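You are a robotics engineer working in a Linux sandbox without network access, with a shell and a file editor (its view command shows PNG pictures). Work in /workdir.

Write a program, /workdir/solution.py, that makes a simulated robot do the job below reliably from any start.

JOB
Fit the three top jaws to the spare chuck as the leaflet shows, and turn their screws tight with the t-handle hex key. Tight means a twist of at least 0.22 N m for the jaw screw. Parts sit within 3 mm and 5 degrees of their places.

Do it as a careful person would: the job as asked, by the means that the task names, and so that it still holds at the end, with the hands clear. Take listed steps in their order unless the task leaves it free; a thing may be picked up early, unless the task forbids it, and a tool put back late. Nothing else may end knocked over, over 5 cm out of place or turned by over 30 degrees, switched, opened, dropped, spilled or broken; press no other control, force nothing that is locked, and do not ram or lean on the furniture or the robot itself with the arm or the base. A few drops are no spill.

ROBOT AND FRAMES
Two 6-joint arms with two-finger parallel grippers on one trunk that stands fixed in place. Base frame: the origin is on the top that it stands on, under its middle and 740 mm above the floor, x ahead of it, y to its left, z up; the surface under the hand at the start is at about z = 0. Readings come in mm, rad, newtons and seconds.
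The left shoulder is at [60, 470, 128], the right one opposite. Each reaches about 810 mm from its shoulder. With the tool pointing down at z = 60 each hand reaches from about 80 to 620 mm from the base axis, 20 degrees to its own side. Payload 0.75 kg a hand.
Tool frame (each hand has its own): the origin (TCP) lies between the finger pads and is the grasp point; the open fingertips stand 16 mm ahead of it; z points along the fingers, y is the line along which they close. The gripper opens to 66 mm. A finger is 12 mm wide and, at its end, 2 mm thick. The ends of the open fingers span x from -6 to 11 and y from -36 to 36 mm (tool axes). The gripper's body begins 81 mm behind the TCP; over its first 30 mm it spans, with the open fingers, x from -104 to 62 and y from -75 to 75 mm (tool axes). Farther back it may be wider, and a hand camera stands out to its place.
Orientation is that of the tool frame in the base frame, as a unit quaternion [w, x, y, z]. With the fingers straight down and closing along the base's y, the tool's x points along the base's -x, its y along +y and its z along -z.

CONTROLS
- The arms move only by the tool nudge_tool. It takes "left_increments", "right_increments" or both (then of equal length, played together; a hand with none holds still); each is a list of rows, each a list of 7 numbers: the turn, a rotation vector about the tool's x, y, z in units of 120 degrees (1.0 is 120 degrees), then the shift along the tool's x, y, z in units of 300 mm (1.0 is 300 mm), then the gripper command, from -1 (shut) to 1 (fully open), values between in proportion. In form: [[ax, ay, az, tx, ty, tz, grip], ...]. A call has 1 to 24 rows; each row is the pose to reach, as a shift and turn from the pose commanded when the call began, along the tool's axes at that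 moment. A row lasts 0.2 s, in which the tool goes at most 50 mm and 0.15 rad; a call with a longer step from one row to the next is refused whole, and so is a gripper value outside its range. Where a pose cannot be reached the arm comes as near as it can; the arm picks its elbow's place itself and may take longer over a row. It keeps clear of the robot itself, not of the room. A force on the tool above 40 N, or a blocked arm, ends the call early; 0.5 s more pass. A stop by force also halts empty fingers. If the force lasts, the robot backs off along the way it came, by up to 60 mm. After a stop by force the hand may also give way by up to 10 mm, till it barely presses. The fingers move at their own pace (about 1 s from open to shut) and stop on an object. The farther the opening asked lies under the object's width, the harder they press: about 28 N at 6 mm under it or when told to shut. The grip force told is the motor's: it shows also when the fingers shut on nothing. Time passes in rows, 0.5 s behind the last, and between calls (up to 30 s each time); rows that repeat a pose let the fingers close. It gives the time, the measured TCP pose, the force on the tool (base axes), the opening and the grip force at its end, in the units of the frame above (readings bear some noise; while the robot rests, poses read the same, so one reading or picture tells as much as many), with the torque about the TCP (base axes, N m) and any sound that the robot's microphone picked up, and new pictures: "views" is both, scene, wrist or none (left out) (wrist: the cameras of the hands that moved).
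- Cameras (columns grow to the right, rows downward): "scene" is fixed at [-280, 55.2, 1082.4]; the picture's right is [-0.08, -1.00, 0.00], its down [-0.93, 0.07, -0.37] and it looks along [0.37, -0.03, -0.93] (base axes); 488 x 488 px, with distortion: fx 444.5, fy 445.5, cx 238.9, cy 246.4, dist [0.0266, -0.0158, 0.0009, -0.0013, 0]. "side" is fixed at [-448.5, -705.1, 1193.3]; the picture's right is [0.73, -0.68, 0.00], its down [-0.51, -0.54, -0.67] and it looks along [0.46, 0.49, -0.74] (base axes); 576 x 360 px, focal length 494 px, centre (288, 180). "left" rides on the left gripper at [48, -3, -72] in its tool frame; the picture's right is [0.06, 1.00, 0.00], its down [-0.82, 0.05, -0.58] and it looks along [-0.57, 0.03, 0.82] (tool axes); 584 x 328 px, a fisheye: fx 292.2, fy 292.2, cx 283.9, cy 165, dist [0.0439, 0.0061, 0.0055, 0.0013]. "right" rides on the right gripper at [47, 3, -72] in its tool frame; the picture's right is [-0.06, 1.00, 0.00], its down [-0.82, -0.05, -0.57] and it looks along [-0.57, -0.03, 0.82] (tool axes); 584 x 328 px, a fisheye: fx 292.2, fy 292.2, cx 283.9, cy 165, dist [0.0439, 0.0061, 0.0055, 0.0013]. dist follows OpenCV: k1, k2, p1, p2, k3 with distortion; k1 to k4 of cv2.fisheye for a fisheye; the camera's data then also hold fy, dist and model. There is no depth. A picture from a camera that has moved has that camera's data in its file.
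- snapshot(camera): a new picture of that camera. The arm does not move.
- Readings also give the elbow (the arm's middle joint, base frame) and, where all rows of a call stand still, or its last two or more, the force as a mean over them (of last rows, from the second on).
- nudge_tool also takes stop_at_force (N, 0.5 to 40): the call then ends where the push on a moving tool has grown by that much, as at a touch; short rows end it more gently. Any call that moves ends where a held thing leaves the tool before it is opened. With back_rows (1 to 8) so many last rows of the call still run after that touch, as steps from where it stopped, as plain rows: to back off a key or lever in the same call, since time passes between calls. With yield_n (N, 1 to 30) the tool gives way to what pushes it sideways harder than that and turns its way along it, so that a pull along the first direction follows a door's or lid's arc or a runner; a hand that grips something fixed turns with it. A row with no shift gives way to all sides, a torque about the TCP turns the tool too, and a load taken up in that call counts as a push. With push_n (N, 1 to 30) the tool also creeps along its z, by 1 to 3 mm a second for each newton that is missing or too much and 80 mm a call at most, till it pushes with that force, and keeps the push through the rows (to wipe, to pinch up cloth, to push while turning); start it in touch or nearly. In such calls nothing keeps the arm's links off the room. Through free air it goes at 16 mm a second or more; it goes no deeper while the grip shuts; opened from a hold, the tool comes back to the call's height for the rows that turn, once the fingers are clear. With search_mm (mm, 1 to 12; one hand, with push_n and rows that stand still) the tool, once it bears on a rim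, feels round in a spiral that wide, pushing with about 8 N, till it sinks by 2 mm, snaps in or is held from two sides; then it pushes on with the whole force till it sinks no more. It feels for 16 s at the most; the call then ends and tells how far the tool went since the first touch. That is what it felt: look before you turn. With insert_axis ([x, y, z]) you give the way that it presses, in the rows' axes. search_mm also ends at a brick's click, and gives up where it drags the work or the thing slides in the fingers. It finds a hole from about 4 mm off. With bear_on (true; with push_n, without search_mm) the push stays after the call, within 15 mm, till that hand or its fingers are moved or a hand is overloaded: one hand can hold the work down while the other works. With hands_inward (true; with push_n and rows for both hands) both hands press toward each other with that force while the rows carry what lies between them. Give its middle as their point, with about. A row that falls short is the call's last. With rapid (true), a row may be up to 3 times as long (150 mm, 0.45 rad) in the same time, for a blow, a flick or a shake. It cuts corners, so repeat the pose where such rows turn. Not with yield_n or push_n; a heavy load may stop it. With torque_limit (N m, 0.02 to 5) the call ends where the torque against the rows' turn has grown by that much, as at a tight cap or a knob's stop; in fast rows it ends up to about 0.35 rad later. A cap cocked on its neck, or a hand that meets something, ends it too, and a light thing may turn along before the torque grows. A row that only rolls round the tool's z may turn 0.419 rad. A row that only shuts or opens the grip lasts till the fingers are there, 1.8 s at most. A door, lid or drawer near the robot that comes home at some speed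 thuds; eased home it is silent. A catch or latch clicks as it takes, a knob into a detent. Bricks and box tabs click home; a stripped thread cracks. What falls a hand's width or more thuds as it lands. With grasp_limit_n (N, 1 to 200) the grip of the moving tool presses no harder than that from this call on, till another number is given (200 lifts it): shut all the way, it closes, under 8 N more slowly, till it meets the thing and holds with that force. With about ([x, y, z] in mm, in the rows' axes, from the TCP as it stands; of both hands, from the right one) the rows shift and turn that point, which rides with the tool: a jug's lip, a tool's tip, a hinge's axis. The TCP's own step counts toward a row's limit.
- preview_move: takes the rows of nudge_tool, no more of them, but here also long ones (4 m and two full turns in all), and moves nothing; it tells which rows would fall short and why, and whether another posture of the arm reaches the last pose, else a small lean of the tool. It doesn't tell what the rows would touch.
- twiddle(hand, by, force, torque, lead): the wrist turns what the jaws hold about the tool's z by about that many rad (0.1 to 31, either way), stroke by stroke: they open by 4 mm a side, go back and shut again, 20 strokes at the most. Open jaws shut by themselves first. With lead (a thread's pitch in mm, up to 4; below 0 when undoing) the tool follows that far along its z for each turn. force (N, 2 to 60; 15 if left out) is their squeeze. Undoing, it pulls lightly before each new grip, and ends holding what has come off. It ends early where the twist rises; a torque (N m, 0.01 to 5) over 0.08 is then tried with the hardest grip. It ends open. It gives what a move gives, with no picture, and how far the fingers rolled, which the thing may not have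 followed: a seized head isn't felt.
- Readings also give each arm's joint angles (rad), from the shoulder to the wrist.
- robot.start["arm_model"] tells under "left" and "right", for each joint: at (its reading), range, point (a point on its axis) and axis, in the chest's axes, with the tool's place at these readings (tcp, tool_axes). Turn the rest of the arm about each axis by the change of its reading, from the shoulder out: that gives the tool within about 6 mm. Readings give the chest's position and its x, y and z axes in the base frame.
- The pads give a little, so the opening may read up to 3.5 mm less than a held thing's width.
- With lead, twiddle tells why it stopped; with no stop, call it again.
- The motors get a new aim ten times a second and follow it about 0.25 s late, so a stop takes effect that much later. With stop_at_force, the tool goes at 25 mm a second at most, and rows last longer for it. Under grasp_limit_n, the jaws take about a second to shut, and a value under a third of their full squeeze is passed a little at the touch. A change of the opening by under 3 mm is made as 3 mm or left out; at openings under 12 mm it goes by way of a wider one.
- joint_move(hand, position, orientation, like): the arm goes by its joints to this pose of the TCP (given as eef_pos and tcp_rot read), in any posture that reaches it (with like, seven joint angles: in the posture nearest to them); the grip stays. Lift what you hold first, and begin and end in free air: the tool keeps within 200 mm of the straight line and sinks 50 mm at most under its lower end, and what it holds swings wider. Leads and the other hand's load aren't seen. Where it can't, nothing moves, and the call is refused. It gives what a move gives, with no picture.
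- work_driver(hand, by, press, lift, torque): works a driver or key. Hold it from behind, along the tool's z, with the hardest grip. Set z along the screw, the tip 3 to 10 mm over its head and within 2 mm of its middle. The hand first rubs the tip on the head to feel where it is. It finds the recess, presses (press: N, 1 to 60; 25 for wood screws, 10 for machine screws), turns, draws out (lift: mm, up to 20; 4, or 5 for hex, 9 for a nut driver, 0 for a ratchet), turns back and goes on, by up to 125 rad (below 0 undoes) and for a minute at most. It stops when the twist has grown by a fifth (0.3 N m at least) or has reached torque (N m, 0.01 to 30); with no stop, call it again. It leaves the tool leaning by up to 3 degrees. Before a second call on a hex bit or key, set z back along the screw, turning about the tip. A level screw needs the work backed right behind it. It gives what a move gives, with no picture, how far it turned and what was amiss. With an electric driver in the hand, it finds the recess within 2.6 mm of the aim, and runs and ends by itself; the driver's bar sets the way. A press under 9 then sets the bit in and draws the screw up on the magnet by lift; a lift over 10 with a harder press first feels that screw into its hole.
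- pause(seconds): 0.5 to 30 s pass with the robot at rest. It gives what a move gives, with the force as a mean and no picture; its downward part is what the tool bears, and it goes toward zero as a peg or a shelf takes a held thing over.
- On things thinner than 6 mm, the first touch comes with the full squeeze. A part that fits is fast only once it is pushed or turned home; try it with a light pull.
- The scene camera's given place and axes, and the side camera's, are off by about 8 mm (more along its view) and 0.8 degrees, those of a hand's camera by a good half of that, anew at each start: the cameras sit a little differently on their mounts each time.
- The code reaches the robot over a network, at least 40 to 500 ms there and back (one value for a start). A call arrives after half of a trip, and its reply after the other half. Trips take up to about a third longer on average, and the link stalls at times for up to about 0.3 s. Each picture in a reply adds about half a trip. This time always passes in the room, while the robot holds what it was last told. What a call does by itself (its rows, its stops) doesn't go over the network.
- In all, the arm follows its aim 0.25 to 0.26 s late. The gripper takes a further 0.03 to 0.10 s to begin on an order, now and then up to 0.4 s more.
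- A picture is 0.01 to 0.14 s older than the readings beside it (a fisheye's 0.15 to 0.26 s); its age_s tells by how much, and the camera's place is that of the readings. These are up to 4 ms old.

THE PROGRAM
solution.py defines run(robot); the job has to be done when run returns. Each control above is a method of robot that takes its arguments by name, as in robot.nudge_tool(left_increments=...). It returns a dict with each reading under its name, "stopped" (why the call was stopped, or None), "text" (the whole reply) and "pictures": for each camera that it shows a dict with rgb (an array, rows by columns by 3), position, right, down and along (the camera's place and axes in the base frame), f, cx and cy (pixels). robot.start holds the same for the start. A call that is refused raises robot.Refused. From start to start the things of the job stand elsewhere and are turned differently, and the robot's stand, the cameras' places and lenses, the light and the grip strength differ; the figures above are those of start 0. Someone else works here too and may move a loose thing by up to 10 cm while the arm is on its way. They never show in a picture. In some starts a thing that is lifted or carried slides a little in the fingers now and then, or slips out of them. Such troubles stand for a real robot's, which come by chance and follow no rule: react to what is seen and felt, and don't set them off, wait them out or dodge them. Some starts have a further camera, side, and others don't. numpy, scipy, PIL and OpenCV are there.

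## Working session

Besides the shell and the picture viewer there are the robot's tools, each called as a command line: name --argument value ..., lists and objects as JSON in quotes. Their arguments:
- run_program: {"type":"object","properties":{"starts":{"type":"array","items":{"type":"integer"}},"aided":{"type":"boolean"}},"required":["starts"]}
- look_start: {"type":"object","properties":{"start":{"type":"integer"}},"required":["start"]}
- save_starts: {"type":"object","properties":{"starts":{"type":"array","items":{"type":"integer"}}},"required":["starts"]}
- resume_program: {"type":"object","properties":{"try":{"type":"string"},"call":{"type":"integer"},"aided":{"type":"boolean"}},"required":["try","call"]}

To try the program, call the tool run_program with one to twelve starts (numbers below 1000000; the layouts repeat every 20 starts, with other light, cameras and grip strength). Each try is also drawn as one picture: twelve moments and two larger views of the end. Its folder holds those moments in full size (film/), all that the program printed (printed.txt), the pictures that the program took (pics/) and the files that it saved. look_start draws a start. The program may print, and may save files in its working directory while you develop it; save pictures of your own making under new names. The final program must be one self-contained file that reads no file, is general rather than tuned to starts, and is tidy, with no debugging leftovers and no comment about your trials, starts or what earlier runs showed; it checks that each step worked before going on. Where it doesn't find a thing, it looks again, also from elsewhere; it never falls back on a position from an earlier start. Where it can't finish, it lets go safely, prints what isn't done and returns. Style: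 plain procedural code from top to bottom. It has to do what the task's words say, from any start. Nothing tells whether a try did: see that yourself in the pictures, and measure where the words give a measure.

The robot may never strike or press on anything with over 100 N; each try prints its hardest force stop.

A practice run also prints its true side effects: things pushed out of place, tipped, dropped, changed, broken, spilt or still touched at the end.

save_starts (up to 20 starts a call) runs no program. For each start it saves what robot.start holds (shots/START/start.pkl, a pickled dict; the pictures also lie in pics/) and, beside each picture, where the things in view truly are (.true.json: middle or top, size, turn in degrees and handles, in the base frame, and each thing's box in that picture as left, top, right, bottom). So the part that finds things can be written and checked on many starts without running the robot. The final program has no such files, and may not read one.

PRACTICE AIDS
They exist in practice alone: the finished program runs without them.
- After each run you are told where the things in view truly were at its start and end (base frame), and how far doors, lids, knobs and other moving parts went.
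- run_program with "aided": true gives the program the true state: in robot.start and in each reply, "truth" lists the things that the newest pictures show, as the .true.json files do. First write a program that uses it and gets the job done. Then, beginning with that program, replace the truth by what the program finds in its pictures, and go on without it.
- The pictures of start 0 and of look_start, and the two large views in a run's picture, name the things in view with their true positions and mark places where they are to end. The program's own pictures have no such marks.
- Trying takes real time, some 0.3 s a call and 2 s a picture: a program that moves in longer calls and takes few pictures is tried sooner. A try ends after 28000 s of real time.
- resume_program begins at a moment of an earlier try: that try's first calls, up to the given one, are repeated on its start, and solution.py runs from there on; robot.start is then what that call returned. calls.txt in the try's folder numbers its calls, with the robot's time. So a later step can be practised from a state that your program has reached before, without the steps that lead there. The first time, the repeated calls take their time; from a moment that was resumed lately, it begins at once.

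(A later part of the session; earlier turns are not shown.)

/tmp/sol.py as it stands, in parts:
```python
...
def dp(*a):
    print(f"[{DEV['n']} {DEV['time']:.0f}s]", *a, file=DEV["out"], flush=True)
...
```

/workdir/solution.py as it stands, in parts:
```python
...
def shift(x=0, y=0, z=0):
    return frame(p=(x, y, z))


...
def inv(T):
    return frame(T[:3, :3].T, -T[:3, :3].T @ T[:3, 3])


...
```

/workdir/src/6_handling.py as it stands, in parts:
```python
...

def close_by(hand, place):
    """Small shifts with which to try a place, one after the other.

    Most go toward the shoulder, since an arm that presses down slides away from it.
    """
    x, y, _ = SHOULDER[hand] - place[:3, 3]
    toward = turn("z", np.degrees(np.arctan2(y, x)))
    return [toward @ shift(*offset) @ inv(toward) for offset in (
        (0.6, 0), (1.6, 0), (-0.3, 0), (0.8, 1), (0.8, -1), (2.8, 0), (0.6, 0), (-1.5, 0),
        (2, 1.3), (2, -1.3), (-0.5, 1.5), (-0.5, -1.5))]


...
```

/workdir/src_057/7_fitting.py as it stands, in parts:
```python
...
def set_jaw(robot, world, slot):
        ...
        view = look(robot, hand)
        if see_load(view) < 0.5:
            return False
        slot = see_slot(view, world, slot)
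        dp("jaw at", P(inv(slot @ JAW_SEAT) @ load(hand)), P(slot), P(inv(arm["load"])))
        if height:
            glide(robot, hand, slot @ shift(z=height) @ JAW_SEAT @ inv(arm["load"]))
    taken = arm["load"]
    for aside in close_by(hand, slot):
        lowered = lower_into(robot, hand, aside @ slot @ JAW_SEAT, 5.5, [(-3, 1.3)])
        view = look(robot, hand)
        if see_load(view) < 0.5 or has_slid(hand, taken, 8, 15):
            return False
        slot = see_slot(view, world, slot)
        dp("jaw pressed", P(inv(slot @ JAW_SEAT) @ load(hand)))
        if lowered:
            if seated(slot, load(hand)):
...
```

View /workdir/runs/057_start133/film.png

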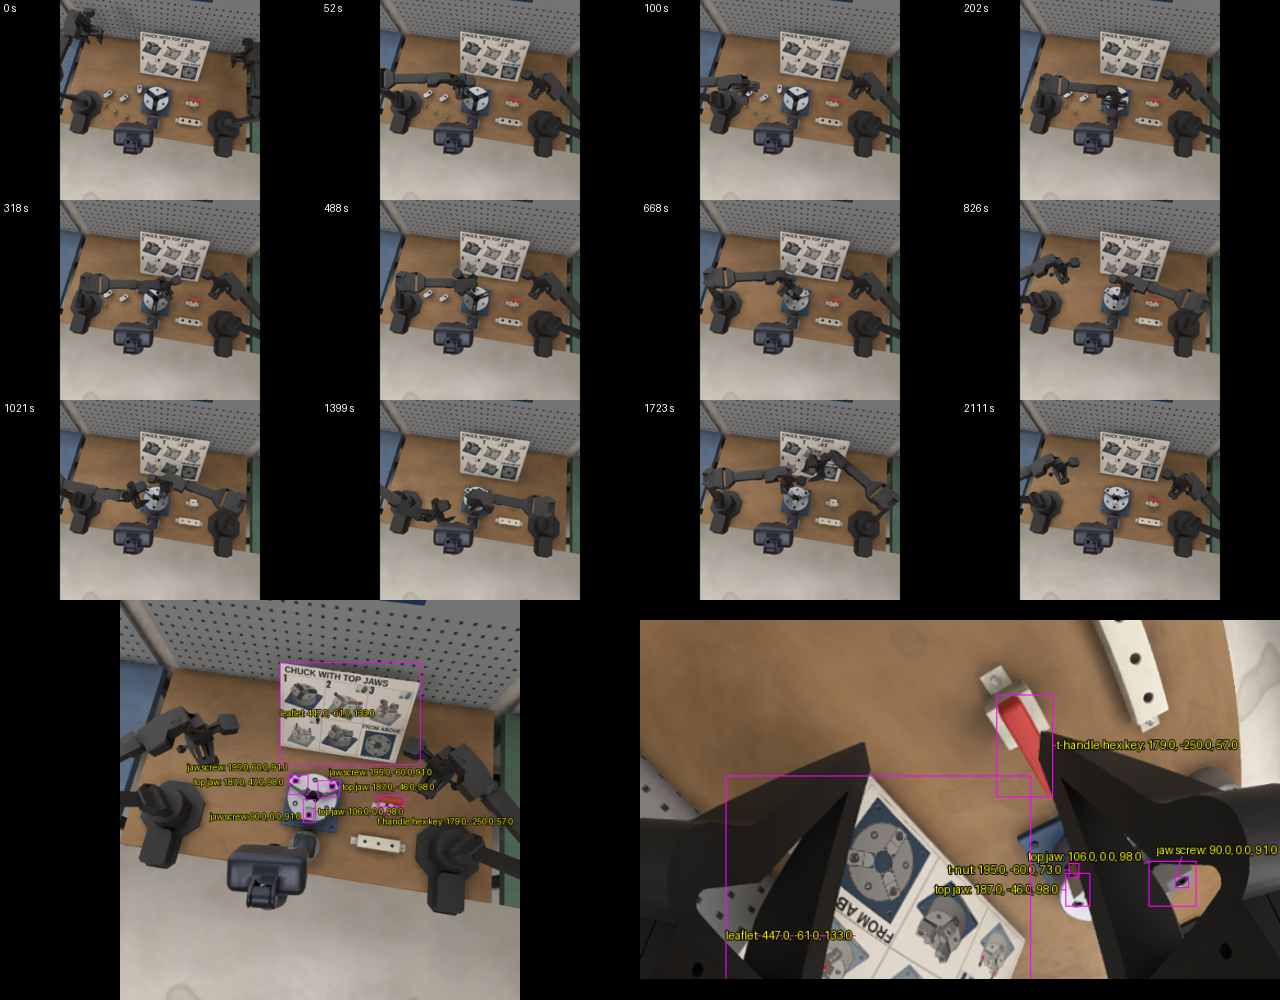

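```bash
cd /workdir && awk '/checkpoint jaw1/{f=1} /checkpoint jaw2/{f=0} f' runs/057_start125/dev.txt | grep -v slid | cut -c1-170; grep see_nut runs/057_start125/dev.txt; python3 dev/jawstat.py '057*'
```

```text
[367 522s] checkpoint jaw1
[380 522s] choose_grip None
[381 522s] choose_grip ('(134.6,338.1,0.1 yaw -21.2 lean 0.0)', 12, 159, 29.8)
[393 544s]   close (0.1,0.0,0.2 yaw -0.0 lean 0.0)
[398 550s] pick [(29.8, '(3.1,-0.0,28.1 yaw 179.8 lean 168.5)')]
[403 563s] put down (139.8,229.7,0.3 yaw 60.1 lean 0.5) -12 0.0
[412 580s] survey {'nut': [], 'jaw': [(140, 227, 0, 0)]}
[423 583s] choose_grip ('(139.7,226.8,0.3 yaw 59.8 lean 0.0)', 10, -120, 29.8)
[436 605s]   close (-0.2,-0.0,0.6 yaw -0.0 lean 0.0)
[444 615s] pick [(29.8, '(-1.3,0.0,23.7 yaw -179.9 lean 170.1)')]
[450 625s] jaw at (1.0,-1.3,47.8 yaw 0.2 lean 0.2) (162.9,-1.2,78.9 yaw 60.4 lean 0.1) (-1.2,0.1,23.6 yaw -179.7 lean 170.1)
[453 628s] jaw at (-0.3,-1.0,14.2 yaw -0.3 lean 0.5) (163.4,-1.1,79.2 yaw 60.7 lean 0.2) (-1.2,0.1,23.6 yaw -179.7 lean 170.0)
[456 631s] jaw at (-0.3,-0.6,6.1 yaw -0.4 lean 0.1) (163.6,-1.1,79.3 yaw 60.8 lean 0.2) (-1.1,0.2,23.5 yaw -179.6 lean 170.1)
[460 637s] lower from (0.4,0.6,5.9 yaw 0.2 lean 0.1)
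[461 639s] lower (-0.2,-1.0,3.0 yaw 0.0 lean 0.4)
[464 642s] jaw pressed (1.7,0.4,8.9 yaw 0.2 lean 0.1)
[465 643s] lower from (0.4,-0.1,6.1 yaw -0.2 lean 0.1)
[466 646s] lower (-0.2,-0.2,3.0 yaw 0.1 lean 0.3)
[469 648s] jaw pressed (-0.0,1.8,9.3 yaw 0.1 lean 0.2)
[473 654s] lower from (-0.2,-0.5,6.3 yaw 0.0 lean 0.1)
[474 656s] lower (-1.2,-0.2,2.8 yaw -0.1 lean 0.3)
[477 659s] jaw pressed (-1.3,-0.7,8.7 yaw -0.0 lean 0.2)
[481 664s] lower from (-0.8,0.6,6.9 yaw 0.1 lean 0.1)
[482 666s] lower (-1.7,-0.3,2.8 yaw -0.1 lean 0.6)
[485 669s] jaw pressed (-1.0,0.7,8.0 yaw -0.1 lean 0.2)
[488 673s] lower from (0.2,0.6,5.1 yaw 0.1 lean 0.3)
[489 676s] lower (-0.2,-0.2,2.7 yaw -0.0 lean 0.1)
[492 678s] jaw pressed (1.4,-0.9,8.1 yaw -0.0 lean 0.1)
[495 682s] lower from (-0.2,0.3,5.9 yaw -0.2 lean 0.1)
[496 685s] lower (-0.9,-0.3,2.9 yaw 0.1 lean 0.4)
[499 687s] jaw pressed (2.3,2.3,8.7 yaw 0.1 lean 0.2)
[503 693s] lower from (-0.6,0.4,6.5 yaw -0.1 lean 0.3)
[504 695s] lower (-0.8,-0.2,3.1 yaw -0.2 lean 0.3)
[507 698s] jaw pressed (-0.1,0.3,6.2 yaw 0.1 lean 0.1)
[508 700s] lower from (0.1,-0.2,6.1 yaw 0.2 lean 0.2)
[509 702s] lower (-0.1,-0.5,2.8 yaw 0.1 lean 0.4)
[512 705s] jaw pressed (-1.8,-1.1,7.1 yaw -0.2 lean 0.6)
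[514 708s] lower from (0.2,-0.3,5.6 yaw -0.2 lean 0.2)
[515 710s] lower (0.7,-0.2,2.9 yaw 0.0 lean 0.4)
[518 712s] jaw pressed (2.0,3.1,6.0 yaw 0.1 lean 0.2)
[522 718s] lower from (0.8,0.4,5.1 yaw 0.1 lean 0.3)
[523 720s] lower (0.1,-1.1,2.3 yaw 0.0 lean 0.5)
[526 723s] jaw pressed (1.2,-0.5,8.0 yaw 0.1 lean 3.3)
[530 728s] lower from (-0.4,0.5,6.2 yaw 0.1 lean 0.1)
[531 731s] lower (-0.8,-0.2,3.0 yaw -0.2 lean 0.5)
[534 734s] jaw pressed (-0.8,0.4,6.6 yaw -0.0 lean 0.1)
[535 735s] lower from (0.0,-0.4,5.4 yaw 0.1 lean 0.1)
[536 737s] lower (-0.3,-1.0,2.8 yaw -0.1 lean 0.4)
[539 740s] jaw pressed (1.0,-1.3,8.3 yaw -0.3 lean 0.6)
[544 753s] put down (139.6,229.7,0.6 yaw 59.5 lean 1.0) 12 0.0
[554 772s] survey {'nut': [], 'jaw': [(141, 228, 1, 0)]}
[565 774s] choose_grip ('(140.7,227.6,0.9 yaw 59.7 lean 0.0)', 10, -120, 29.8)
[578 797s]   close (-0.2,0.4,0.7 yaw -0.2 lean 0.0)
[586 806s] pick [(29.8, '(-1.1,0.0,24.0 yaw 179.8 lean 170.0)')]
[592 816s] jaw at (1.3,-2.4,48.0 yaw 0.2 lean 0.3) (163.2,-1.3,78.7 yaw 60.6 lean 0.2) (-1.0,0.1,24.0 yaw 179.9 lean 169.9)
[595 820s] jaw at (-0.1,-0.3,13.9 yaw -0.2 lean 0.3) (163.3,-0.9,79.0 yaw 60.7 lean 0.0) (-1.0,0.1,24.0 yaw -180.0 lean 169.9)
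[598 823s] jaw at (-0.0,0.6,6.5 yaw -0.3 lean 0.2) (163.6,-1.0,79.1 yaw 60.9 lean 0.3) (-0.8,0.2,23.8 yaw -179.9 lean 169.9)
[599 825s] lower from (-0.4,0.3,6.1 yaw -0.1 lean 0.3)
[600 827s] lower (-0.6,0.2,2.8 yaw 0.0 lean 0.4)
[603 830s] jaw pressed (0.7,1.1,6.6 yaw 0.1 lean 0.0)
[604 832s] lower from (-0.4,0.0,6.1 yaw 0.1 lean 0.0)
[605 834s] lower (-0.5,-0.3,2.9 yaw -0.0 lean 0.3)
[608 837s] jaw pressed (1.4,0.9,8.5 yaw -0.0 lean 0.1)
[612 842s] lower from (-0.2,-0.7,5.6 yaw -0.0 lean 0.1)
[613 844s] lower (0.0,-0.3,-0.2 yaw -0.1 lean 0.4)
[615 846s] jaw pressed (-0.2,-0.6,-0.0 yaw -0.1 lean 0.6)
[619 850s] jaw sits 0.69 (-0.5,-0.7,0.2 yaw 0.2 lean 1.1)
[122 191s] see_nut 0.61 [29.  -0.2 -0. ] [59.9 52.9 30.9]
[180 277s] see_nut 0.54 [29.1 -0.1  0.3] [71.3 62.7 37.5]
[232 353s] see_nut 0.54 [28.7 -0.1 -1.1] [73.9 65.1 39.5]
0 18 first 0.75 from ok [-0.08  0.03] from bad [-0.07  0.22] end ok [-0.12  0.61] [0.3  0.31] drift bad [0.18 0.3 ]
1 26 first 0.58 from ok [-0.2   0.22] from bad [-0.22  0.02] end ok [ 0.72 -0.31] [0.35 0.39] drift bad [ 1.25 -0.44]
2 35 first 0.58 from ok [ 0.13 -0.22] from bad [-0.03  0.19] end ok [-0.46 -0.56] [0.46 0.39] drift bad [-0.38 -0.47]
```

```bash
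cd /workdir && python3 - <<'E'
def sub(f,a,b):
    s=open(f).read(); assert s.count(a)==1,(f,a,s.count(a)); open(f,'w').write(s.replace(a,b))
sub('src/6_handling.py','def close_by(hand, place):','def close_by(hand, place, scale=1.0):')
sub('src/6_handling.py','[toward @ shift(*offset) @ inv(toward) for offset in (','[toward @ shift(scale * along, scale * across) @ inv(toward) for along, across in (')
sub('src/7_fitting.py','for aside in close_by(hand, slot):','for aside in close_by(hand, slot, 0.6):')
E
./build.sh; cat > dev/lint.py <<'E'
import ast,builtins,symtable
src=open('/workdir/solution.py').read(); tree=ast.parse(src)
top=symtable.symtable(src,'s','exec')
defined={s.get_name() for s in top.get_symbols() if s.is_assigned() or s.is_imported() or s.is_namespace()}
loads=[n.id for n in ast.walk(tree) if isinstance(n,ast.Name) and isinstance(n.ctx,ast.Load)]
print('unused globals',sorted(d for d in defined if d not in loads and d!='run'))
def walk(t):
    for s in t.get_symbols():
        if s.is_global() and s.is_referenced() and s.get_name() not in defined and not hasattr(builtins,s.get_name()): print('undefined',t.get_name(),s.get_name())
    for c in t.get_children(): walk(c)
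walk(top)
for f in ast.walk(tree):
    if isinstance(f,ast.FunctionDef):
        L={n.id for n in ast.walk(f) if isinstance(n,ast.Name) and isinstance(n.ctx,ast.Load)}
        S={n.id for n in ast.walk(f) if isinstance(n,ast.Name) and isinstance(n.ctx,ast.Store)}|{a.arg for a in f.args.args}
        u=[x for x in S-L if x!='_']
        if u: print('unused local',f.name,u)
        sh=[x for x in S if x in defined]
        if sh: print('shadows',f.name,sh)
names=[f.name for f in tree.body if isinstance(f,ast.FunctionDef)]
print('dups',[n for n in set(names) if names.count(n)>1], len(src.split('\n')),'lines')
E
python3 dev/lint.py; grep -n "open(\|import \|print(" solution.py
```

```text
unused globals []
shadows shift ['y', 'x', 'z']
shadows prism ['y', 'z', 'x']
shadows cylinder ['z']
shadows line ['a']
shadows ring ['y', 'z', 'a', 'x']
shadows outline ['a']
shadows finger_shape ['y', 'z', 'x']
shadows chuck_shape ['z', 'a', 'y', 'x']
shadows nut_shape ['y', 'z', 'x']
shadows project ['a']
shadows in_sight ['rows']
shadows find_steps ['bend']
shadows edge_maps ['a']
shadows slide ['a']
shadows find_rings ['z', 'y', 'x']
shadows joints ['bend']
shadows lead ['roll', 'bend']
shadows rows ['x']
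shadows renew_aim ['y', 'z', 'x']
shadows swing ['a']
shadows hover ['y', 'z', 'x']
shadows calibrate_mount ['z']
shadows search_chuck ['z', 'a']
shadows calibrate_arms ['z', 'a', 'y', 'x']
shadows find_leaflet ['z', 'a', 'y', 'x']
shadows is_brass ['y', 'z', 'x']
shadows search_parts ['a', 'kind']
unused local search_key ['count']
shadows search_key ['a']
shadows coloured_like ['kind']
shadows floors_under ['kind']
shadows search_fallen ['a', 'rest', 'kind']
shadows see_loose ['a', 'kind']
shadows note_parts ['kind']
shadows lookouts ['y', 'x']
shadows survey ['y', 'x', 'kind']
shadows hand_points ['y', 'a', 'x']
shadows leaflet_solid ['y', 'z', 'x']
shadows furniture ['solid']
shadows parts_around ['solid', 'kind']
shadows between ['a']
shadows choose_grip ['z']
shadows see_load ['z', 'a']
shadows grasp ['kind']
shadows close_in ['kind']
shadows pick ['kind']
shadows close_by ['y', 'place', 'x']
shadows lower_into ['place']
shadows best_tilt ['rest', 'kind']
shadows moving_grips ['place', 'kind']
shadows put_down ['y', 'x', 'kind']
shadows hindrances ['kind']
shadows fetch ['kind']
shadows nut_grips ['place', 'x']
shadows see_nut ['y', 'x']
shadows jaw_grips ['ways', 'z']
shadows screw_heading ['z']
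shadows screw_grips ['a']
shadows screw_stands ['z']
shadows fit_part ['kind']
shadows see_key ['a']
shadows take_key ['z', 'x']
shadows see_tip ['a']
shadows solve ['x']
shadows sight_key ['x']
shadows put_key_back ['place']
shadows run ['a', 'kind']
shadows unpack ['x']
shadows misfit ['x']
shadows missing ['kind']
dups [] 1964 lines
6:import cv2
7:import numpy as np
8:from scipy.optimize import least_squares
9:from scipy.spatial import ConvexHull
10:from scipy.spatial.transform import Rotation
1936:            print(f"The {hand} hand could not be cleared: {trouble}.")
1938:            print(f"What the {hand} hand held is not in its place.")
1956:        print("All three jaws are fitted and tight, and the key is back in its holder.")
1958:        print(f"Stopped: {trouble}.")
1961:            print(f"{words}: {3 - sum(slot[step] for slot in world['slots'])}")
```

```bash
cd /workdir && sed -n 60,175p src/1_geometry.py; grep -n "#" solution.py | grep -v "^.*# -----" | cut -c1-140
```

```text
def yaw_of(T):
    return np.degrees(np.arctan2(T[1, 0], T[0, 0]))


def lean_of(T):
    return np.degrees(np.arccos(np.clip(T[2, 2], -1, 1)))


def level(T):
    """The same place and heading, standing upright."""
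    return shift(*T[:3, 3]) @ turn("z", yaw_of(T))


def apart(A, B):
    return np.linalg.norm(A[:2, 3] - B[:2, 3])


def down(tilt=0):
    """A tool that points down, with its camera toward +x and its body leaning that way by tilt degrees."""
    return turn("y", tilt) @ turn("x", 180)


# ------------------------------------------------------------------ shapes
# A shape has convex solids (rows of bounding planes), samples of its sharp edges (point, direction) and
# round bodies (clouds of points), which show only their outline.

def hull(points):
    return np.unique(np.round(ConvexHull(np.array(points, float)).equations, 6), axis=0)


def prism(plan, z0, z1):
    return hull([(x, y, z) for x, y in plan for z in (z0, z1)])


def box(x0, x1, y0, y1, z0, z1):
    return prism([(x0, y0), (x1, y0), (x1, y1), (x0, y1)], z0, z1)


def drum(radius, z0, z1):
    return prism(ring(radius, 0, 20)[:, :2], z0, z1)


def cylinder(radius, z0, z1):
    return np.vstack([ring(radius, z, 32)[:, :3] for z in (z0, z1)])


def line(a, b, count):
    a, b = np.array(a, float), np.array(b, float)
    s = (np.arange(count)[:, None] + 1) / (count + 1)
    return np.hstack([a + s * (b - a), np.tile(unit(b - a), (count, 1))])


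def ring(radius, z, count, x=0, y=0, first=0, last=360):
    a = np.radians(first + (np.arange(count) + 0.5) * (last - first) / count)
    c, s, o = np.cos(a), np.sin(a), np.zeros(count)
    return np.column_stack([x + radius * c, y + radius * s, o + z, -s, c, o])


def both_sides(edges):
    return edges + [e * [1, -1, 1, 1, -1, 1] for e in edges]


def shape(solids, edges, rounds=()):
    return {"solids": list(solids), "edges": np.vstack([np.zeros((0, 6)), *edges]), "rounds": list(rounds)}


def placed(model, T):
    e = model["edges"]
    return shape([s @ inv(T) for s in model["solids"]], [np.hstack([apply(T, e[:, :3]), e[:, 3:] @ T[:3, :3].T])],
                 [apply(T, cloud) for cloud in model["rounds"]])


def joined(*models):
    return shape([s for m in models for s in m["solids"]], [m["edges"] for m in models],
                 [cloud for m in models for cloud in m["rounds"]])


def points_of(model):
    return np.vstack([model["edges"][:, :3], *model["rounds"]])


def outline(cloud, eye):
    """Edge samples along the outline that a convex body shows to the eye."""
    sight = cloud - eye
    axis = unit(sight.mean(0))
    flat = sight @ np.linalg.svd(axis[None])[2][1:].T / (sight @ axis)[:, None]
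    corners = ConvexHull(flat).vertices
    corners = np.r_[corners, corners[0]]
    length = np.r_[0, np.cumsum(np.linalg.norm(np.diff(flat[corners], axis=0), axis=1))]
    at = np.linspace(0, length[-1], 60, endpoint=False)
    k = np.searchsorted(length, at, side="right") - 1
    a, b = cloud[corners[k]], cloud[corners[k + 1]]
    return np.hstack([a + (b - a) * ((at - length[k]) / (length[k + 1] - length[k]))[:, None], unit(b - a)])


def hidden(points, eye, solids, grow=-0.05):
    """Which points have one of the solids between them and the eye."""
    out = np.zeros(len(points), bool)
    for planes in solids:
        start = points @ planes[:, :3].T + planes[:, 3] - grow
        rate = (eye - points) @ planes[:, :3].T
        t = -start / np.where(np.abs(rate) < 1e-9, 1e-9, rate)
        out |= np.where(rate < 0, t, 0).max(1).clip(0) < np.where(rate > -1e-9, t, 1).min(1).clip(None, 1)
    return out


def gap(points, solids):
    """About the least distance between the points and the solids."""
    return min([(points @ s[:, :3].T + s[:, 3]).max(1).min() for s in solids], default=np.inf)


85:# A shape has convex solids (rows of bounding planes), samples of its sharp edges (point, direction) and
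86:# round bodies (clouds of points), which show only their outline.
278:# A view is a hand camera's picture together with the arm's state when it was taken.
455:# The joints sag and stick, so each is commanded beyond its goal by a lead. Their readings are off by
456:# constant offsets, which are found from pictures of the chuck.
1028:# A grip is (cost, a turn that leaves the part looking the same, the tool's pose on the part so turned, the width held).
1173:# Where each kind can be held to move it: (a pose whose y is the fingers' line, the width there, a cost).
1582:# It is held deep, with the fingertips on its shaft and its handle wedged between the fingers. The handle then
1583:# fills the picture of the hand's own camera, so the free hand watches the tip.
```

```bash
cd /workdir && python3 - <<'E'
import re
def rename(f,func,pairs):
    s=open(f).read(); i=s.index(f'def {func}('); j=s.find('\n\n\n',i); j=len(s) if j<0 else j
    body=s[i:j]; m=re.search(r'""".*?"""',body,re.S); doc=m.group(0) if m else None
    if doc: body=body.replace(doc,'@@DOC@@')
    for a,b in pairs:
        body,n=re.subn(r'\b'+a+r'\b',b,body); assert n,(func,a)
    if doc: body=body.replace('@@DOC@@',doc)
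    open(f,'w').write(s[:i]+body+s[j:]); print(body,'\n')
rename('src/3_vision.py','in_sight',[('rows','height'),('columns','width')])
rename('src/3_vision.py','find_steps',[('bend','curve')])
rename('src/4_arms.py','joints',[('bend','elbow')])
rename('src/4_arms.py','lead',[('roll','spin'),('bend','wrist')])
rename('src/5_survey.py','search_fallen',[('rest','lying')])
rename('src/5_survey.py','search_key',[('count','_')])
rename('src/6_handling.py','best_tilt',[('rest','end'),('rests','ends')])
E
./build.sh; python3 dev/lint.py | grep -v "shadows.*\['\(x\|y\|z\|a\|kind\|place\|solid\|ways\)'\(, '\(x\|y\|z\|a\|kind\|place\|solid\|ways\)'\)*\]"
```

```text
def in_sight(view, P):
    """Which points of the camera's frame show in the picture, clear of the fingers and what they hold."""
    height, width = view["rgb"].shape[:2]
    uv = project(view, P)
    ok = (P[:, 2] > 5) & (uv > 3).all(1) & (uv < [width - 4, height - 4]).all(1)
    ok[ok] = ~hidden(P[ok], np.zeros(3), view["blocked"], 0.6)
    return ok 

def find_steps(view, uv, normal, reach):
    """The offset along each normal to the likeliest step in colour, and how clear that step is."""
    s = np.arange(-np.ceil(reach) - 1, np.ceil(reach) + 1.1, 0.5)
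    tangent = normal @ [[0, 1], [-1, 0]]
    grid = (uv[:, None, None] + s[None, :, None, None] * normal[:, None, None]
            + np.arange(-2, 3)[None, None, :, None] * tangent[:, None, None])
    profile = sample(view["smooth"], grid).mean(2)
    slope = np.linalg.norm(profile[:, 2:] - profile[:, :-2], axis=2)
    left, mid, right = slope[:, :-2], slope[:, 1:-1], slope[:, 2:]
    clear = np.clip(mid / (7 + 0.07 * np.linalg.norm(profile[:, 2:-2], axis=2)), 0, 4)
    score = np.where((mid >= left) & (mid > right), np.sqrt(clear), 0) * np.exp(-(s[2:-2] / reach) ** 2)
    r, k = np.arange(len(uv)), score.argmax(1)
    curve = np.minimum(left[r, k] - 2 * mid[r, k] + right[r, k], -1e-6)
    offset = s[2:-2][k] + 0.25 * np.clip((left[r, k] - right[r, k]) / curve, -1, 1)
    return offset, np.where(score[r, k] > 0, np.clip(clear[r, k] - 0.25, 0, 1), 0) 

def joints(hand, T):
    w = T[:3, 3] - T[:3, 2] * HAND - SHOULDER[hand]
    elbow = np.arccos(np.clip((w @ w - UPPER_ARM ** 2 - FOREARM ** 2) / (2 * UPPER_ARM * FOREARM), -1, 1))
    pitch = (np.arctan2(np.hypot(w[0], w[1]), w[2])
             - np.arctan2(FOREARM * np.sin(elbow), UPPER_ARM + FOREARM * np.cos(elbow)))
    q = np.degrees([np.arctan2(w[1], w[0]), pitch, elbow]) + [0, -CRANK, CRANK]
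    M = (turn("z", q[0]) @ turn("y", q[1] + q[2])).T @ T
    wrist = [np.arctan2(M[1, 2], M[0, 2]), np.arccos(np.clip(M[2, 2], -1, 1)), np.arctan2(M[2, 1], -M[2, 0])]
    return np.r_[q, np.degrees(wrist)] 

def lead(q, side):
    """How far a command has to lie from the joints' angles to move each to the given side (-1 to 1)."""
    upper, fore, spin, wrist = np.radians([q[1] + CRANK, q[1] + q[2], q[3], q[4]])
    out = UPPER_ARM * np.sin(upper) + FOREARM * np.sin(fore)
    sag = np.array([0, 0.0034 * (72 - out), -0.33, 0.4 * np.sin(fore) * np.sin(wrist) * np.sin(spin),
                    -0.3 * (np.cos(fore) * np.sin(wrist) + np.sin(fore) * np.cos(wrist) * np.cos(spin)), 0])
    return sag + side * np.array([0.13, 0.38 + 0.0014 * out, 0.32, 0.14, 0.19, 0.15]) 

def search_fallen(view, world, kind):
    """The clearest thing of this kind that is not known yet and lies any way up: a list of one pose or none."""
    model, eye, found = MODELS[kind], view["camera"][:3, 3], []
    size = {"nut": 8, "jaw": 16, "screw": 7}[kind]
    mask = coloured_like(view["smooth"], kind).astype(np.float32)
    blobs = cv2.GaussianBlur(mask, (0, 0), 0.8 * size) - cv2.GaussianBlur(mask, (0, 0), 2.4 * size)
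    peaks = np.argwhere((blobs == cv2.dilate(blobs, np.ones((3 * size, 3 * size)))) & (blobs > 0.15))
    known = parts_around(world) + ROBOT[:2]
    for v, u in sorted(peaks, key=lambda p: -blobs[p[0], p[1]])[:12]:
        ray = view["camera"][:3, :3] @ rays(view, [(u, v)])[0]
        for floor in (0, PLATE_HEIGHT, RACK_HEIGHT, FACE_HEIGHT):
            point = eye + ray * (floor + size - eye[2]) / min(ray[2], -0.01)
            if (floor not in floors_under(world, point, kind) or np.linalg.norm(point - eye) > 330
                    or not in_sight(view, apply(inv(view["camera"]), [point]))[0]
                    or hidden(point[None], eye, known, 3)[0]):
                continue
            for lying in RESTS[kind]:
                T, share, _ = locate(view, placed(model, lying), shift(*point[:2], floor), ON_TABLE, 2 * size,
                                     [turn("z", a) for a in range(0, 360, 10)])
                inside = apply(inv(view["camera"]) @ T @ lying, CORES[kind])
                if (abs(T[2, 3] - floor) < 4 and in_sight(view, inside).mean() > 0.75
                        and sample(mask, project(view, inside)).mean() > 0.55):
                    found.append((share - 0.06 * (floor == FACE_HEIGHT), level(T) @ lying))
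                    dp("   fallen?", kind, round(share, 2), P(level(T) @ lying))
    return [T for share, T in sorted(found, key=lambda item: -item[0])[:1] if share > 0.64] 

def search_key(view):
    """The key that stands in its holder, found by its red handle: a list of one pose or none."""
    rgb = view["smooth"]
    red = (rgb[..., 0] > 1.9 * rgb[..., 1:].max(2)) & (rgb[..., 0] > 45)
    _, labels, stats, _ = cv2.connectedComponentsWithStats(red.astype(np.uint8))
    for label in 1 + np.argsort(-stats[1:, cv2.CC_STAT_AREA])[:3]:
        pixels = np.argwhere(labels == label)[:, ::-1]
        eye, sight = view["camera"][:3, 3], rays(view, pixels) @ view["camera"][:3, :3].T
        if len(pixels) < 150 or sight[:, 2].max() > -0.3:
            continue
        points = eye + sight * (100 - eye[2]) / sight[:, 2:]
        along = np.linalg.eigh(np.cov(points.T))[1][:, -1]
        guess = shift(*points.mean(0)[:2], 6) @ turn("z", np.degrees(np.arctan2(along[1], along[0])))
        T, share, _ = locate(view, KEY, guess, (0.6, 0.6, 10, 20, 20, 3), 40, [turn("z", a) for a in (-6, 0, 6)])
        if share > 0.6 and in_sight(view, apply(inv(view["camera"]) @ T, CORES["key"])).all():
            return [level(T)]
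    return [] 

def best_tilt(kind, in_hand):
    """The tool's tilt at which to let go of a held part, so that it comes to rest the best way up that it can.

    Gives a cost, that tilt and the lean at which the part will rest.
    """
    ends = [lean_of(T) for T in RESTS[kind]]
    leans = [(tilt, lean_of(down(tilt) @ in_hand)) for tilt in range(-38, 39, 2)]
    return min((abs(lean - end) + 0.4 * abs(end - ends[0]), tilt, end) for tilt, lean in leans for end in ends) 

unused globals []
dups [] 1964 lines
```

run_program --starts '[136,137,138,139,140,141,142,143,144,145,146,147]'

```text
start 136: the program ran to its end; ended at 1664 s after 1152 calls; force stops 0; side effects: none; picture: runs/058_start136/film.png
truly, at the start (base frame, mm): t-nut middle [47.0, 206.0, 9.0], turned -8.0 degrees; top jaw middle [113.0, 139.0, 20.0], turned -25.0 degrees; t-nut middle [36.0, 263.0, 9.0], turned 29.0 degrees; top jaw middle [157.0, 223.0, 20.0], turned 19.0 degrees; t-nut middle [138.0, 327.0, 9.0], turned -5.0 degrees; top jaw middle [208.0, 336.0, 20.0], turned 27.0 degrees; jaw screw middle [50.0, -195.0, 21.0], turned -90.0 degrees; jaw screw middle [50.0, -240.0, 21.0], turned -90.0 degrees; jaw screw middle [50.0, -285.0, 21.0], turned -90.0 degrees; t-handle hex key middle [180.0, -250.0, 57.0], turned -90.0 degrees
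truly, at the end (base frame, mm): t-nut middle [195.0, -60.0, 72.0], turned -61.0 degrees; top jaw middle [186.0, 47.0, 98.0], turned 60.0 degrees; t-nut middle [91.0, 0.0, 72.0], turned 178.0 degrees; top jaw middle [187.0, -47.0, 98.0], turned -60.0 degrees; t-nut middle [194.0, 60.0, 72.0], turned -121.0 degrees; top jaw middle [106.0, 0.0, 98.0], turned 179.0 degrees; jaw screw middle [195.0, -60.0, 91.0], turned -10.0 degrees; jaw screw middle [194.0, 60.0, 91.0], turned -17.0 degrees; jaw screw middle [91.0, 0.0, 91.0], turned -12.0 degrees; t-handle hex key middle [180.0, -251.0, 57.0], turned -90.0 degrees; leaflet middle [424.0, -30.0, 133.0], turned -103.0 degrees
All three jaws are fitted and tight, and the key is back in its holder.

start 137: the program ran to its end; ended at 1601 s after 1154 calls; force stops 0; side effects: none; picture: runs/058_start137/film.png
truly, at the start (base frame, mm): t-nut middle [140.0, 154.0, 9.0], turned -33.0 degrees; top jaw middle [257.0, 171.0, 20.0], turned 5.0 degrees; t-nut middle [62.0, 185.0, 9.0], turned 28.0 degrees; top jaw middle [259.0, 245.0, 20.0], turned -30.0 degrees; t-nut middle [118.0, 355.0, 9.0], turned 30.0 degrees; top jaw middle [175.0, 238.0, 20.0], turned -3.0 degrees; jaw screw middle [50.0, -195.0, 21.0], turned -90.0 degrees; jaw screw middle [50.0, -240.0, 21.0], turned -90.0 degrees; jaw screw middle [50.0, -285.0, 21.0], turned -90.0 degrees; t-handle hex key middle [180.0, -250.0, 57.0], turned -90.0 degrees; leaflet middle [420.0, -114.0, 133.0], turned -77.0 degrees
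truly, at the end (base frame, mm): t-nut middle [195.0, -60.0, 72.0], turned -62.0 degrees; top jaw middle [187.0, 47.0, 98.0], turned 60.0 degrees; t-nut middle [91.0, 0.0, 72.0], turned 178.0 degrees; top jaw middle [187.0, -47.0, 98.0], turned -60.0 degrees; t-nut middle [195.0, 60.0, 72.0], turned -122.0 degrees; top jaw middle [106.0, 0.0, 98.0], turned 179.0 degrees; jaw screw middle [91.0, 0.0, 91.0], turned -10.0 degrees; jaw screw middle [195.0, -60.0, 91.0], turned -22.0 degrees; jaw screw middle [195.0, 60.0, 91.0], turned 24.0 degrees; t-handle hex key middle [181.0, -249.0, 57.0], turned -90.0 degrees; leaflet middle [420.0, -114.0, 133.0], turned -77.0 degrees
All three jaws are fitted and tight, and the key is back in its holder.

start 138: the program ran to its end; ended at 1848 s after 1172 calls; force stops 0; side effects: none; picture: runs/058_start138/film.png
truly, at the start (base frame, mm): t-nut middle [87.0, 150.0, 9.0], turned 23.0 degrees; top jaw middle [271.0, 133.0, 20.0], turned 0.0 degrees; t-nut middle [153.0, 207.0, 9.0], turned 15.0 degrees; top jaw middle [262.0, 249.0, 20.0], turned -9.0 degrees; t-nut middle [164.0, 349.0, 9.0], turned -3.0 degrees; top jaw middle [239.0, 334.0, 20.0], turned -20.0 degrees; jaw screw middle [50.0, -195.0, 21.0], turned -90.0 degrees; jaw screw middle [50.0, -240.0, 21.0], turned -90.0 degrees; jaw screw middle [50.0, -285.0, 21.0], turned -90.0 degrees; t-handle hex key middle [180.0, -250.0, 57.0], turned -90.0 degrees; leaflet middle [477.0, -34.0, 133.0], turned -94.0 degrees
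truly, at the end (base frame, mm): t-nut middle [195.0, -60.0, 72.0], turned -62.0 degrees; top jaw middle [187.0, 47.0, 98.0], turned 60.0 degrees; t-nut middle [91.0, 0.0, 72.0], turned 178.0 degrees; top jaw middle [187.0, -46.0, 98.0], turned -60.0 degrees; t-nut middle [194.0, 60.0, 72.0], turned -120.0 degrees; top jaw middle [106.0, 0.0, 98.0], turned 180.0 degrees; jaw screw middle [91.0, 0.0, 91.0], turned -10.0 degrees; jaw screw middle [194.0, 60.0, 91.0], turned -19.0 degrees; jaw screw middle [195.0, -60.0, 91.0], turned -22.0 degrees; t-handle hex key middle [180.0, -250.0, 57.0], turned -90.0 degrees; leaflet middle [477.0, -34.0, 133.0], turned -94.0 degrees
All three jaws are fitted and tight, and the key is back in its holder.

start 139: the program ran to its end; ended at 1753 s after 1321 calls; force stops 0; side effects: none; picture: runs/058_start139/film.png
truly, at the start (base frame, mm): t-nut middle [101.0, 220.0, 9.0], turned 13.0 degrees; top jaw middle [127.0, 158.0, 20.0], turned -7.0 degrees; t-nut middle [16.0, 191.0, 9.0], turned -16.0 degrees; top jaw middle [303.0, 116.0, 20.0], turned 11.0 degrees; t-nut middle [3.0, 286.0, 9.0], turned 19.0 degrees; top jaw middle [146.0, 291.0, 20.0], turned -21.0 degrees; jaw screw middle [50.0, -195.0, 21.0], turned -90.0 degrees; jaw screw middle [50.0, -240.0, 21.0], turned -90.0 degrees; jaw screw middle [50.0, -285.0, 21.0], turned -90.0 degrees; t-handle hex key middle [180.0, -250.0, 57.0], turned -90.0 degrees
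truly, at the end (base frame, mm): t-nut middle [194.0, 60.0, 72.0], turned 58.0 degrees; top jaw middle [187.0, 47.0, 98.0], turned 60.0 degrees; t-nut middle [195.0, -60.0, 72.0], turned -62.0 degrees; top jaw middle [106.0, 0.0, 98.0], turned 180.0 degrees; t-nut middle [90.0, 0.0, 72.0], turned 179.0 degrees; top jaw middle [187.0, -47.0, 98.0], turned -60.0 degrees; jaw screw middle [90.0, 0.0, 91.0], turned -15.0 degrees; jaw screw middle [194.0, 60.0, 91.0], turned -13.0 degrees; jaw screw middle [195.0, -60.0, 91.0], turned -23.0 degrees; t-handle hex key middle [180.0, -249.0, 57.0], turned -90.0 degrees; leaflet middle [480.0, -27.0, 133.0], turned -86.0 degrees
All three jaws are fitted and tight, and the key is back in its holder.

start 140: the program ran to its end; ended at 2392 s after 1535 calls; force stops 0; side effects: none; picture: runs/058_start140/film.png
truly, at the start (base frame, mm): t-nut middle [34.0, 176.0, 9.0], turned -36.0 degrees; top jaw middle [206.0, 184.0, 20.0], turned -16.0 degrees; t-nut middle [174.0, 255.0, 9.0], turned -34.0 degrees; top jaw middle [112.0, 175.0, 20.0], turned 20.0 degrees; t-nut middle [177.0, 342.0, 9.0], turned -16.0 degrees; top jaw middle [243.0, 339.0, 20.0], turned -35.0 degrees; jaw screw middle [50.0, -195.0, 21.0], turned -90.0 degrees; jaw screw middle [50.0, -240.0, 21.0], turned -90.0 degrees; jaw screw middle [50.0, -285.0, 21.0], turned -90.0 degrees; t-handle hex key middle [180.0, -250.0, 57.0], turned -90.0 degrees
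truly, at the end (base frame, mm): t-nut middle [90.0, 0.0, 72.0], turned 178.0 degrees; top jaw middle [186.0, 47.0, 98.0], turned 59.0 degrees; t-nut middle [195.0, -60.0, 72.0], turned -62.0 degrees; top jaw middle [187.0, -47.0, 98.0], turned -61.0 degrees; t-nut middle [195.0, 60.0, 72.0], turned -122.0 degrees; top jaw middle [106.0, 0.0, 98.0], turned 179.0 degrees; jaw screw middle [195.0, 60.0, 91.0], turned -22.0 degrees; jaw screw middle [90.0, 0.0, 91.0], turned -26.0 degrees; jaw screw middle [195.0, -60.0, 91.0], turned -28.0 degrees; t-handle hex key middle [180.0, -250.0, 57.0], turned -90.0 degrees; leaflet middle [463.0, -22.0, 133.0], turned -101.0 degrees
All three jaws are fitted and tight, and the key is back in its holder.

start 141: the program ran to its end; ended at 1650 s after 1091 calls; force stops 0; side effects: none; picture: runs/058_start141/film.png
truly, at the start (base frame, mm): t-nut middle [140.0, 180.0, 9.0], turned -10.0 degrees; top jaw middle [211.0, 131.0, 20.0], turned 40.0 degrees; t-nut middle [137.0, 237.0, 9.0], turned -30.0 degrees; top jaw middle [260.0, 246.0, 20.0], turned 22.0 degrees; t-nut middle [1.0, 196.0, 9.0], turned 4.0 degrees; top jaw middle [185.0, 309.0, 20.0], turned -3.0 degrees; jaw screw middle [50.0, -195.0, 21.0], turned -90.0 degrees; jaw screw middle [50.0, -240.0, 21.0], turned -90.0 degrees; jaw screw middle [50.0, -285.0, 21.0], turned -90.0 degrees; leaflet middle [388.0, -63.0, 133.0], turned -90.0 degrees; t-handle hex key middle [180.0, -250.0, 57.0], turned -90.0 degrees
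truly, at the end (base frame, mm): t-nut middle [194.0, 60.0, 72.0], turned 58.0 degrees; top jaw middle [186.0, 47.0, 98.0], turned 59.0 degrees; t-nut middle [194.0, -60.0, 72.0], turned -62.0 degrees; top jaw middle [187.0, -47.0, 98.0], turned -60.0 degrees; t-nut middle [90.0, 0.0, 72.0], turned 178.0 degrees; top jaw middle [106.0, 0.0, 98.0], turned 180.0 degrees; jaw screw middle [194.0, 60.0, 91.0], turned -21.0 degrees; jaw screw middle [194.0, -60.0, 91.0], turned -21.0 degrees; jaw screw middle [90.0, 0.0, 91.0], turned 5.0 degrees; t-handle hex key middle [180.0, -251.0, 57.0], turned -90.0 degrees; leaflet middle [388.0, -63.0, 133.0], turned -90.0 degrees
All three jaws are fitted and tight, and the key is back in its holder.

start 142: the program ran to its end; ended at 1829 s after 1179 calls; force stops 0; side effects: none; picture: runs/058_start142/film.png
truly, at the start (base frame, mm): t-nut middle [-1.0, 161.0, 9.0], turned -19.0 degrees; top jaw middle [284.0, 209.0, 20.0], turned 35.0 degrees; t-nut middle [60.0, 316.0, 9.0], turned 5.0 degrees; top jaw middle [217.0, 333.0, 20.0], turned 31.0 degrees; t-nut middle [56.0, 275.0, 9.0], turned 28.0 degrees; top jaw middle [207.0, 467.0, 20.0], turned 1.0 degrees; jaw screw middle [50.0, -95.0, 21.0], turned -90.0 degrees; jaw screw middle [50.0, -140.0, 21.0], turned -90.0 degrees; jaw screw middle [50.0, -185.0, 21.0], turned -90.0 degrees; t-handle hex key middle [180.0, -150.0, 57.0], turned -90.0 degrees; leaflet middle [465.0, 13.0, 133.0], turned -100.0 degrees
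truly, at the end (base frame, mm): t-nut middle [90.0, 100.0, 72.0], turned 179.0 degrees; top jaw middle [187.0, 54.0, 98.0], turned -61.0 degrees; t-nut middle [195.0, 160.0, 72.0], turned 59.0 degrees; top jaw middle [106.0, 100.0, 98.0], turned 179.0 degrees; t-nut middle [195.0, 40.0, 72.0], turned -61.0 degrees; top jaw middle [187.0, 147.0, 98.0], turned 60.0 degrees; jaw screw middle [195.0, 160.0, 91.0], turned -21.0 degrees; jaw screw middle [195.0, 40.0, 91.0], turned -25.0 degrees; jaw screw middle [90.0, 100.0, 91.0], turned 9.0 degrees; t-handle hex key middle [180.0, -148.0, 57.0], turned -90.0 degrees; leaflet middle [465.0, 13.0, 133.0], turned -100.0 degrees
All three jaws are fitted and tight, and the key is back in its holder.

start 143: the program ran to its end; ended at 2076 s after 1418 calls; force stops 0; side effects: none; picture: runs/058_start143/film.png
truly, at the start (base frame, mm): t-nut middle [160.0, 207.0, 9.0], turned 13.0 degrees; top jaw middle [229.0, 132.0, 20.0], turned -8.0 degrees; t-nut middle [0.0, 224.0, 9.0], turned -16.0 degrees; top jaw middle [142.0, 150.0, 20.0], turned 10.0 degrees; t-nut middle [36.0, 330.0, 9.0], turned 13.0 degrees; top jaw middle [106.0, 296.0, 20.0], turned -4.0 degrees; jaw screw middle [50.0, -195.0, 21.0], turned -90.0 degrees; jaw screw middle [50.0, -240.0, 21.0], turned -90.0 degrees; jaw screw middle [50.0, -285.0, 21.0], turned -90.0 degrees; t-handle hex key middle [180.0, -250.0, 57.0], turned -90.0 degrees
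truly, at the end (base frame, mm): t-nut middle [195.0, 60.0, 72.0], turned -121.0 degrees; top jaw middle [187.0, 47.0, 98.0], turned 60.0 degrees; t-nut middle [91.0, 0.0, 72.0], turned 179.0 degrees; top jaw middle [106.0, 0.0, 98.0], turned 179.0 degrees; t-nut middle [195.0, -61.0, 72.0], turned -62.0 degrees; top jaw middle [187.0, -47.0, 98.0], turned -60.0 degrees; jaw screw middle [195.0, 60.0, 91.0], turned -21.0 degrees; jaw screw middle [91.0, 0.0, 91.0], turned -9.0 degrees; jaw screw middle [195.0, -61.0, 91.0], turned -19.0 degrees; t-handle hex key middle [179.0, -250.0, 57.0], turned -90.0 degrees; leaflet middle [404.0, 18.0, 133.0], turned -83.0 degrees
All three jaws are fitted and tight, and the key is back in its holder.

start 144: the program ran to its end; ended at 1764 s after 1308 calls; force stops 0; side effects: none; picture: runs/058_start144/film.png
truly, at the start (base frame, mm): t-nut middle [127.0, 248.0, 9.0], turned -18.0 degrees; top jaw middle [243.0, 125.0, 20.0], turned -21.0 degrees; t-nut middle [11.0, 133.0, 9.0], turned -11.0 degrees; top jaw middle [208.0, 254.0, 20.0], turned -4.0 degrees; t-nut middle [13.0, 191.0, 9.0], turned -14.0 degrees; top jaw middle [211.0, 198.0, 20.0], turned 13.0 degrees; jaw screw middle [50.0, -195.0, 21.0], turned -90.0 degrees; jaw screw middle [50.0, -240.0, 21.0], turned -90.0 degrees; jaw screw middle [50.0, -285.0, 21.0], turned -90.0 degrees; leaflet middle [441.0, -109.0, 133.0], turned -95.0 degrees; t-handle hex key middle [180.0, -250.0, 57.0], turned -90.0 degrees
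truly, at the end (base frame, mm): t-nut middle [90.0, 0.0, 72.0], turned 178.0 degrees; top jaw middle [187.0, 47.0, 98.0], turned 60.0 degrees; t-nut middle [195.0, 60.0, 72.0], turned 60.0 degrees; top jaw middle [187.0, -46.0, 98.0], turned -60.0 degrees; t-nut middle [195.0, -60.0, 72.0], turned -61.0 degrees; top jaw middle [106.0, 0.0, 98.0], turned 180.0 degrees; jaw screw middle [195.0, -60.0, 91.0], turned -8.0 degrees; jaw screw middle [90.0, 0.0, 91.0], turned -16.0 degrees; jaw screw middle [195.0, 60.0, 91.0], turned 26.0 degrees; t-handle hex key middle [179.0, -250.0, 57.0], turned -90.0 degrees; leaflet middle [441.0, -109.0, 133.0], turned -95.0 degrees
All three jaws are fitted and tight, and the key is back in its holder.

start 145: the program ran to its end; ended at 1656 s after 1277 calls; force stops 0; side effects: none; picture: runs/058_start145/film.png
truly, at the start (base frame, mm): t-nut middle [85.0, 201.0, 9.0], turned 8.0 degrees; top jaw middle [178.0, 188.0, 20.0], turned 0.0 degrees; t-nut middle [61.0, 160.0, 9.0], turned -19.0 degrees; top jaw middle [159.0, 254.0, 20.0], turned -6.0 degrees; t-nut middle [-2.0, 218.0, 9.0], turned -21.0 degrees; top jaw middle [135.0, 339.0, 20.0], turned -22.0 degrees; jaw screw middle [50.0, -195.0, 21.0], turned -90.0 degrees; jaw screw middle [50.0, -240.0, 21.0], turned -90.0 degrees; jaw screw middle [50.0, -285.0, 21.0], turned -90.0 degrees; leaflet middle [380.0, 64.0, 133.0], turned -81.0 degrees; t-handle hex key middle [180.0, -250.0, 57.0], turned -90.0 degrees
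truly, at the end (base frame, mm): t-nut middle [195.0, -61.0, 72.0], turned -61.0 degrees; top jaw middle [187.0, -47.0, 98.0], turned -60.0 degrees; t-nut middle [194.0, 60.0, 72.0], turned 59.0 degrees; top jaw middle [106.0, 0.0, 98.0], turned 180.0 degrees; t-nut middle [91.0, 0.0, 72.0], turned 178.0 degrees; top jaw middle [187.0, 47.0, 98.0], turned 60.0 degrees; jaw screw middle [91.0, 0.0, 91.0], turned 33.0 degrees; jaw screw middle [194.0, 60.0, 91.0], turned -19.0 degrees; jaw screw middle [195.0, -61.0, 91.0], turned -25.0 degrees; t-handle hex key middle [180.0, -250.0, 57.0], turned -90.0 degrees; leaflet middle [380.0, 64.0, 133.0], turned -81.0 degrees
All three jaws are fitted and tight, and the key is back in its holder.

start 146: the program ran to its end; ended at 1543 s after 1130 calls; force stops 0; side effects: none; picture: runs/058_start146/film.png
truly, at the start (base frame, mm): t-nut middle [101.0, 152.0, 9.0], turned -14.0 degrees; top jaw middle [221.0, 207.0, 20.0], turned 5.0 degrees; t-nut middle [6.0, 123.0, 9.0], turned 33.0 degrees; top jaw middle [104.0, 213.0, 20.0], turned -3.0 degrees; t-nut middle [31.0, 288.0, 9.0], turned 29.0 degrees; top jaw middle [150.0, 297.0, 20.0], turned 31.0 degrees; jaw screw middle [50.0, -195.0, 21.0], turned -90.0 degrees; jaw screw middle [50.0, -240.0, 21.0], turned -90.0 degrees; jaw screw middle [50.0, -285.0, 21.0], turned -90.0 degrees; leaflet middle [393.0, -113.0, 133.0], turned -91.0 degrees; t-handle hex key middle [180.0, -250.0, 57.0], turned -90.0 degrees
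truly, at the end (base frame, mm): t-nut middle [195.0, 61.0, 72.0], turned -120.0 degrees; top jaw middle [106.0, 0.0, 98.0], turned 179.0 degrees; t-nut middle [195.0, -61.0, 72.0], turned -62.0 degrees; top jaw middle [187.0, 47.0, 98.0], turned 60.0 degrees; t-nut middle [90.0, 0.0, 72.0], turned 179.0 degrees; top jaw middle [187.0, -47.0, 98.0], turned -60.0 degrees; jaw screw middle [90.0, 0.0, 91.0], turned -12.0 degrees; jaw screw middle [195.0, -61.0, 91.0], turned -22.0 degrees; jaw screw middle [195.0, 61.0, 91.0], turned 28.0 degrees; t-handle hex key middle [179.0, -250.0, 57.0], turned -90.0 degrees; leaflet middle [393.0, -113.0, 133.0], turned -91.0 degrees
All three jaws are fitted and tight, and the key is back in its holder.

start 147: the program ran to its end; ended at 1534 s after 1147 calls; force stops 0; side effects: none; picture: runs/058_start147/film.png
truly, at the start (base frame, mm): t-nut middle [52.0, 157.0, 9.0], turned -2.0 degrees; top jaw middle [286.0, 192.0, 20.0], turned -22.0 degrees; t-nut middle [176.0, 180.0, 9.0], turned 21.0 degrees; top jaw middle [269.0, 258.0, 20.0], turned -15.0 degrees; t-nut middle [79.0, 340.0, 9.0], turned -22.0 degrees; top jaw middle [131.0, 262.0, 20.0], turned 32.0 degrees; jaw screw middle [50.0, -195.0, 21.0], turned -90.0 degrees; jaw screw middle [50.0, -240.0, 21.0], turned -90.0 degrees; jaw screw middle [50.0, -285.0, 21.0], turned -90.0 degrees; leaflet middle [456.0, -94.0, 133.0], turned -90.0 degrees; t-handle hex key middle [180.0, -250.0, 57.0], turned -90.0 degrees
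truly, at the end (base frame, mm): t-nut middle [91.0, 0.0, 72.0], turned 178.0 degrees; top jaw middle [187.0, -46.0, 98.0], turned -60.0 degrees; t-nut middle [195.0, -60.0, 72.0], turned 119.0 degrees; top jaw middle [187.0, 47.0, 98.0], turned 59.0 degrees; t-nut middle [194.0, 60.0, 72.0], turned -122.0 degrees; top jaw middle [106.0, 0.0, 98.0], turned 179.0 degrees; jaw screw middle [194.0, 60.0, 91.0], turned -25.0 degrees; jaw screw middle [91.0, 0.0, 91.0], turned -16.0 degrees; jaw screw middle [195.0, -60.0, 91.0], turned -23.0 degrees; t-handle hex key middle [180.0, -251.0, 57.0], turned -90.0 degrees; leaflet middle [456.0, -94.0, 133.0], turned -90.0 degrees
All three jaws are fitted and tight, and the key is back in its holder.
```

```bash
cd /workdir && cmp solution.py /tmp/sol.py && grep -c "dp(\|checkpoint" solution.py; ls runs/058_start140 runs/058_start140/film; ls runs/058_start140/pics | head -4; head -5 runs/058_start140/calls.txt | cut -c1-250; cut -d' ' -f2- runs/058_*/calls.txt | sed 's/[-0-9.]\+/N/g' | cut -c1-150 | sort | uniq -c | sort -rn | head -14
```

```text
0
runs/058_start140:
calls.txt
film
film.png
pics
printed.txt
solution.py

runs/058_start140/film:
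00_0s.png
01_56s.png
02_131s.png
03_214s.png
04_333s.png
05_631s.png
06_779s.png
07_1066s.png
08_1313s.png
09_1616s.png
10_2209s.png
11_2392s.png
000_left.json
000_left.png
000_right.json
000_right.png
1 2.7 s nudge_tool
2 4.9 s nudge_tool
3 9.7 s nudge_tool
4 10.7 s joint_move
5 12.1 s nudge_tool
   8098 N s nudge_tool
   2224 N s snapshot
   2224 N s pause
   2129 N s preview_move
    209 N s joint_move
```

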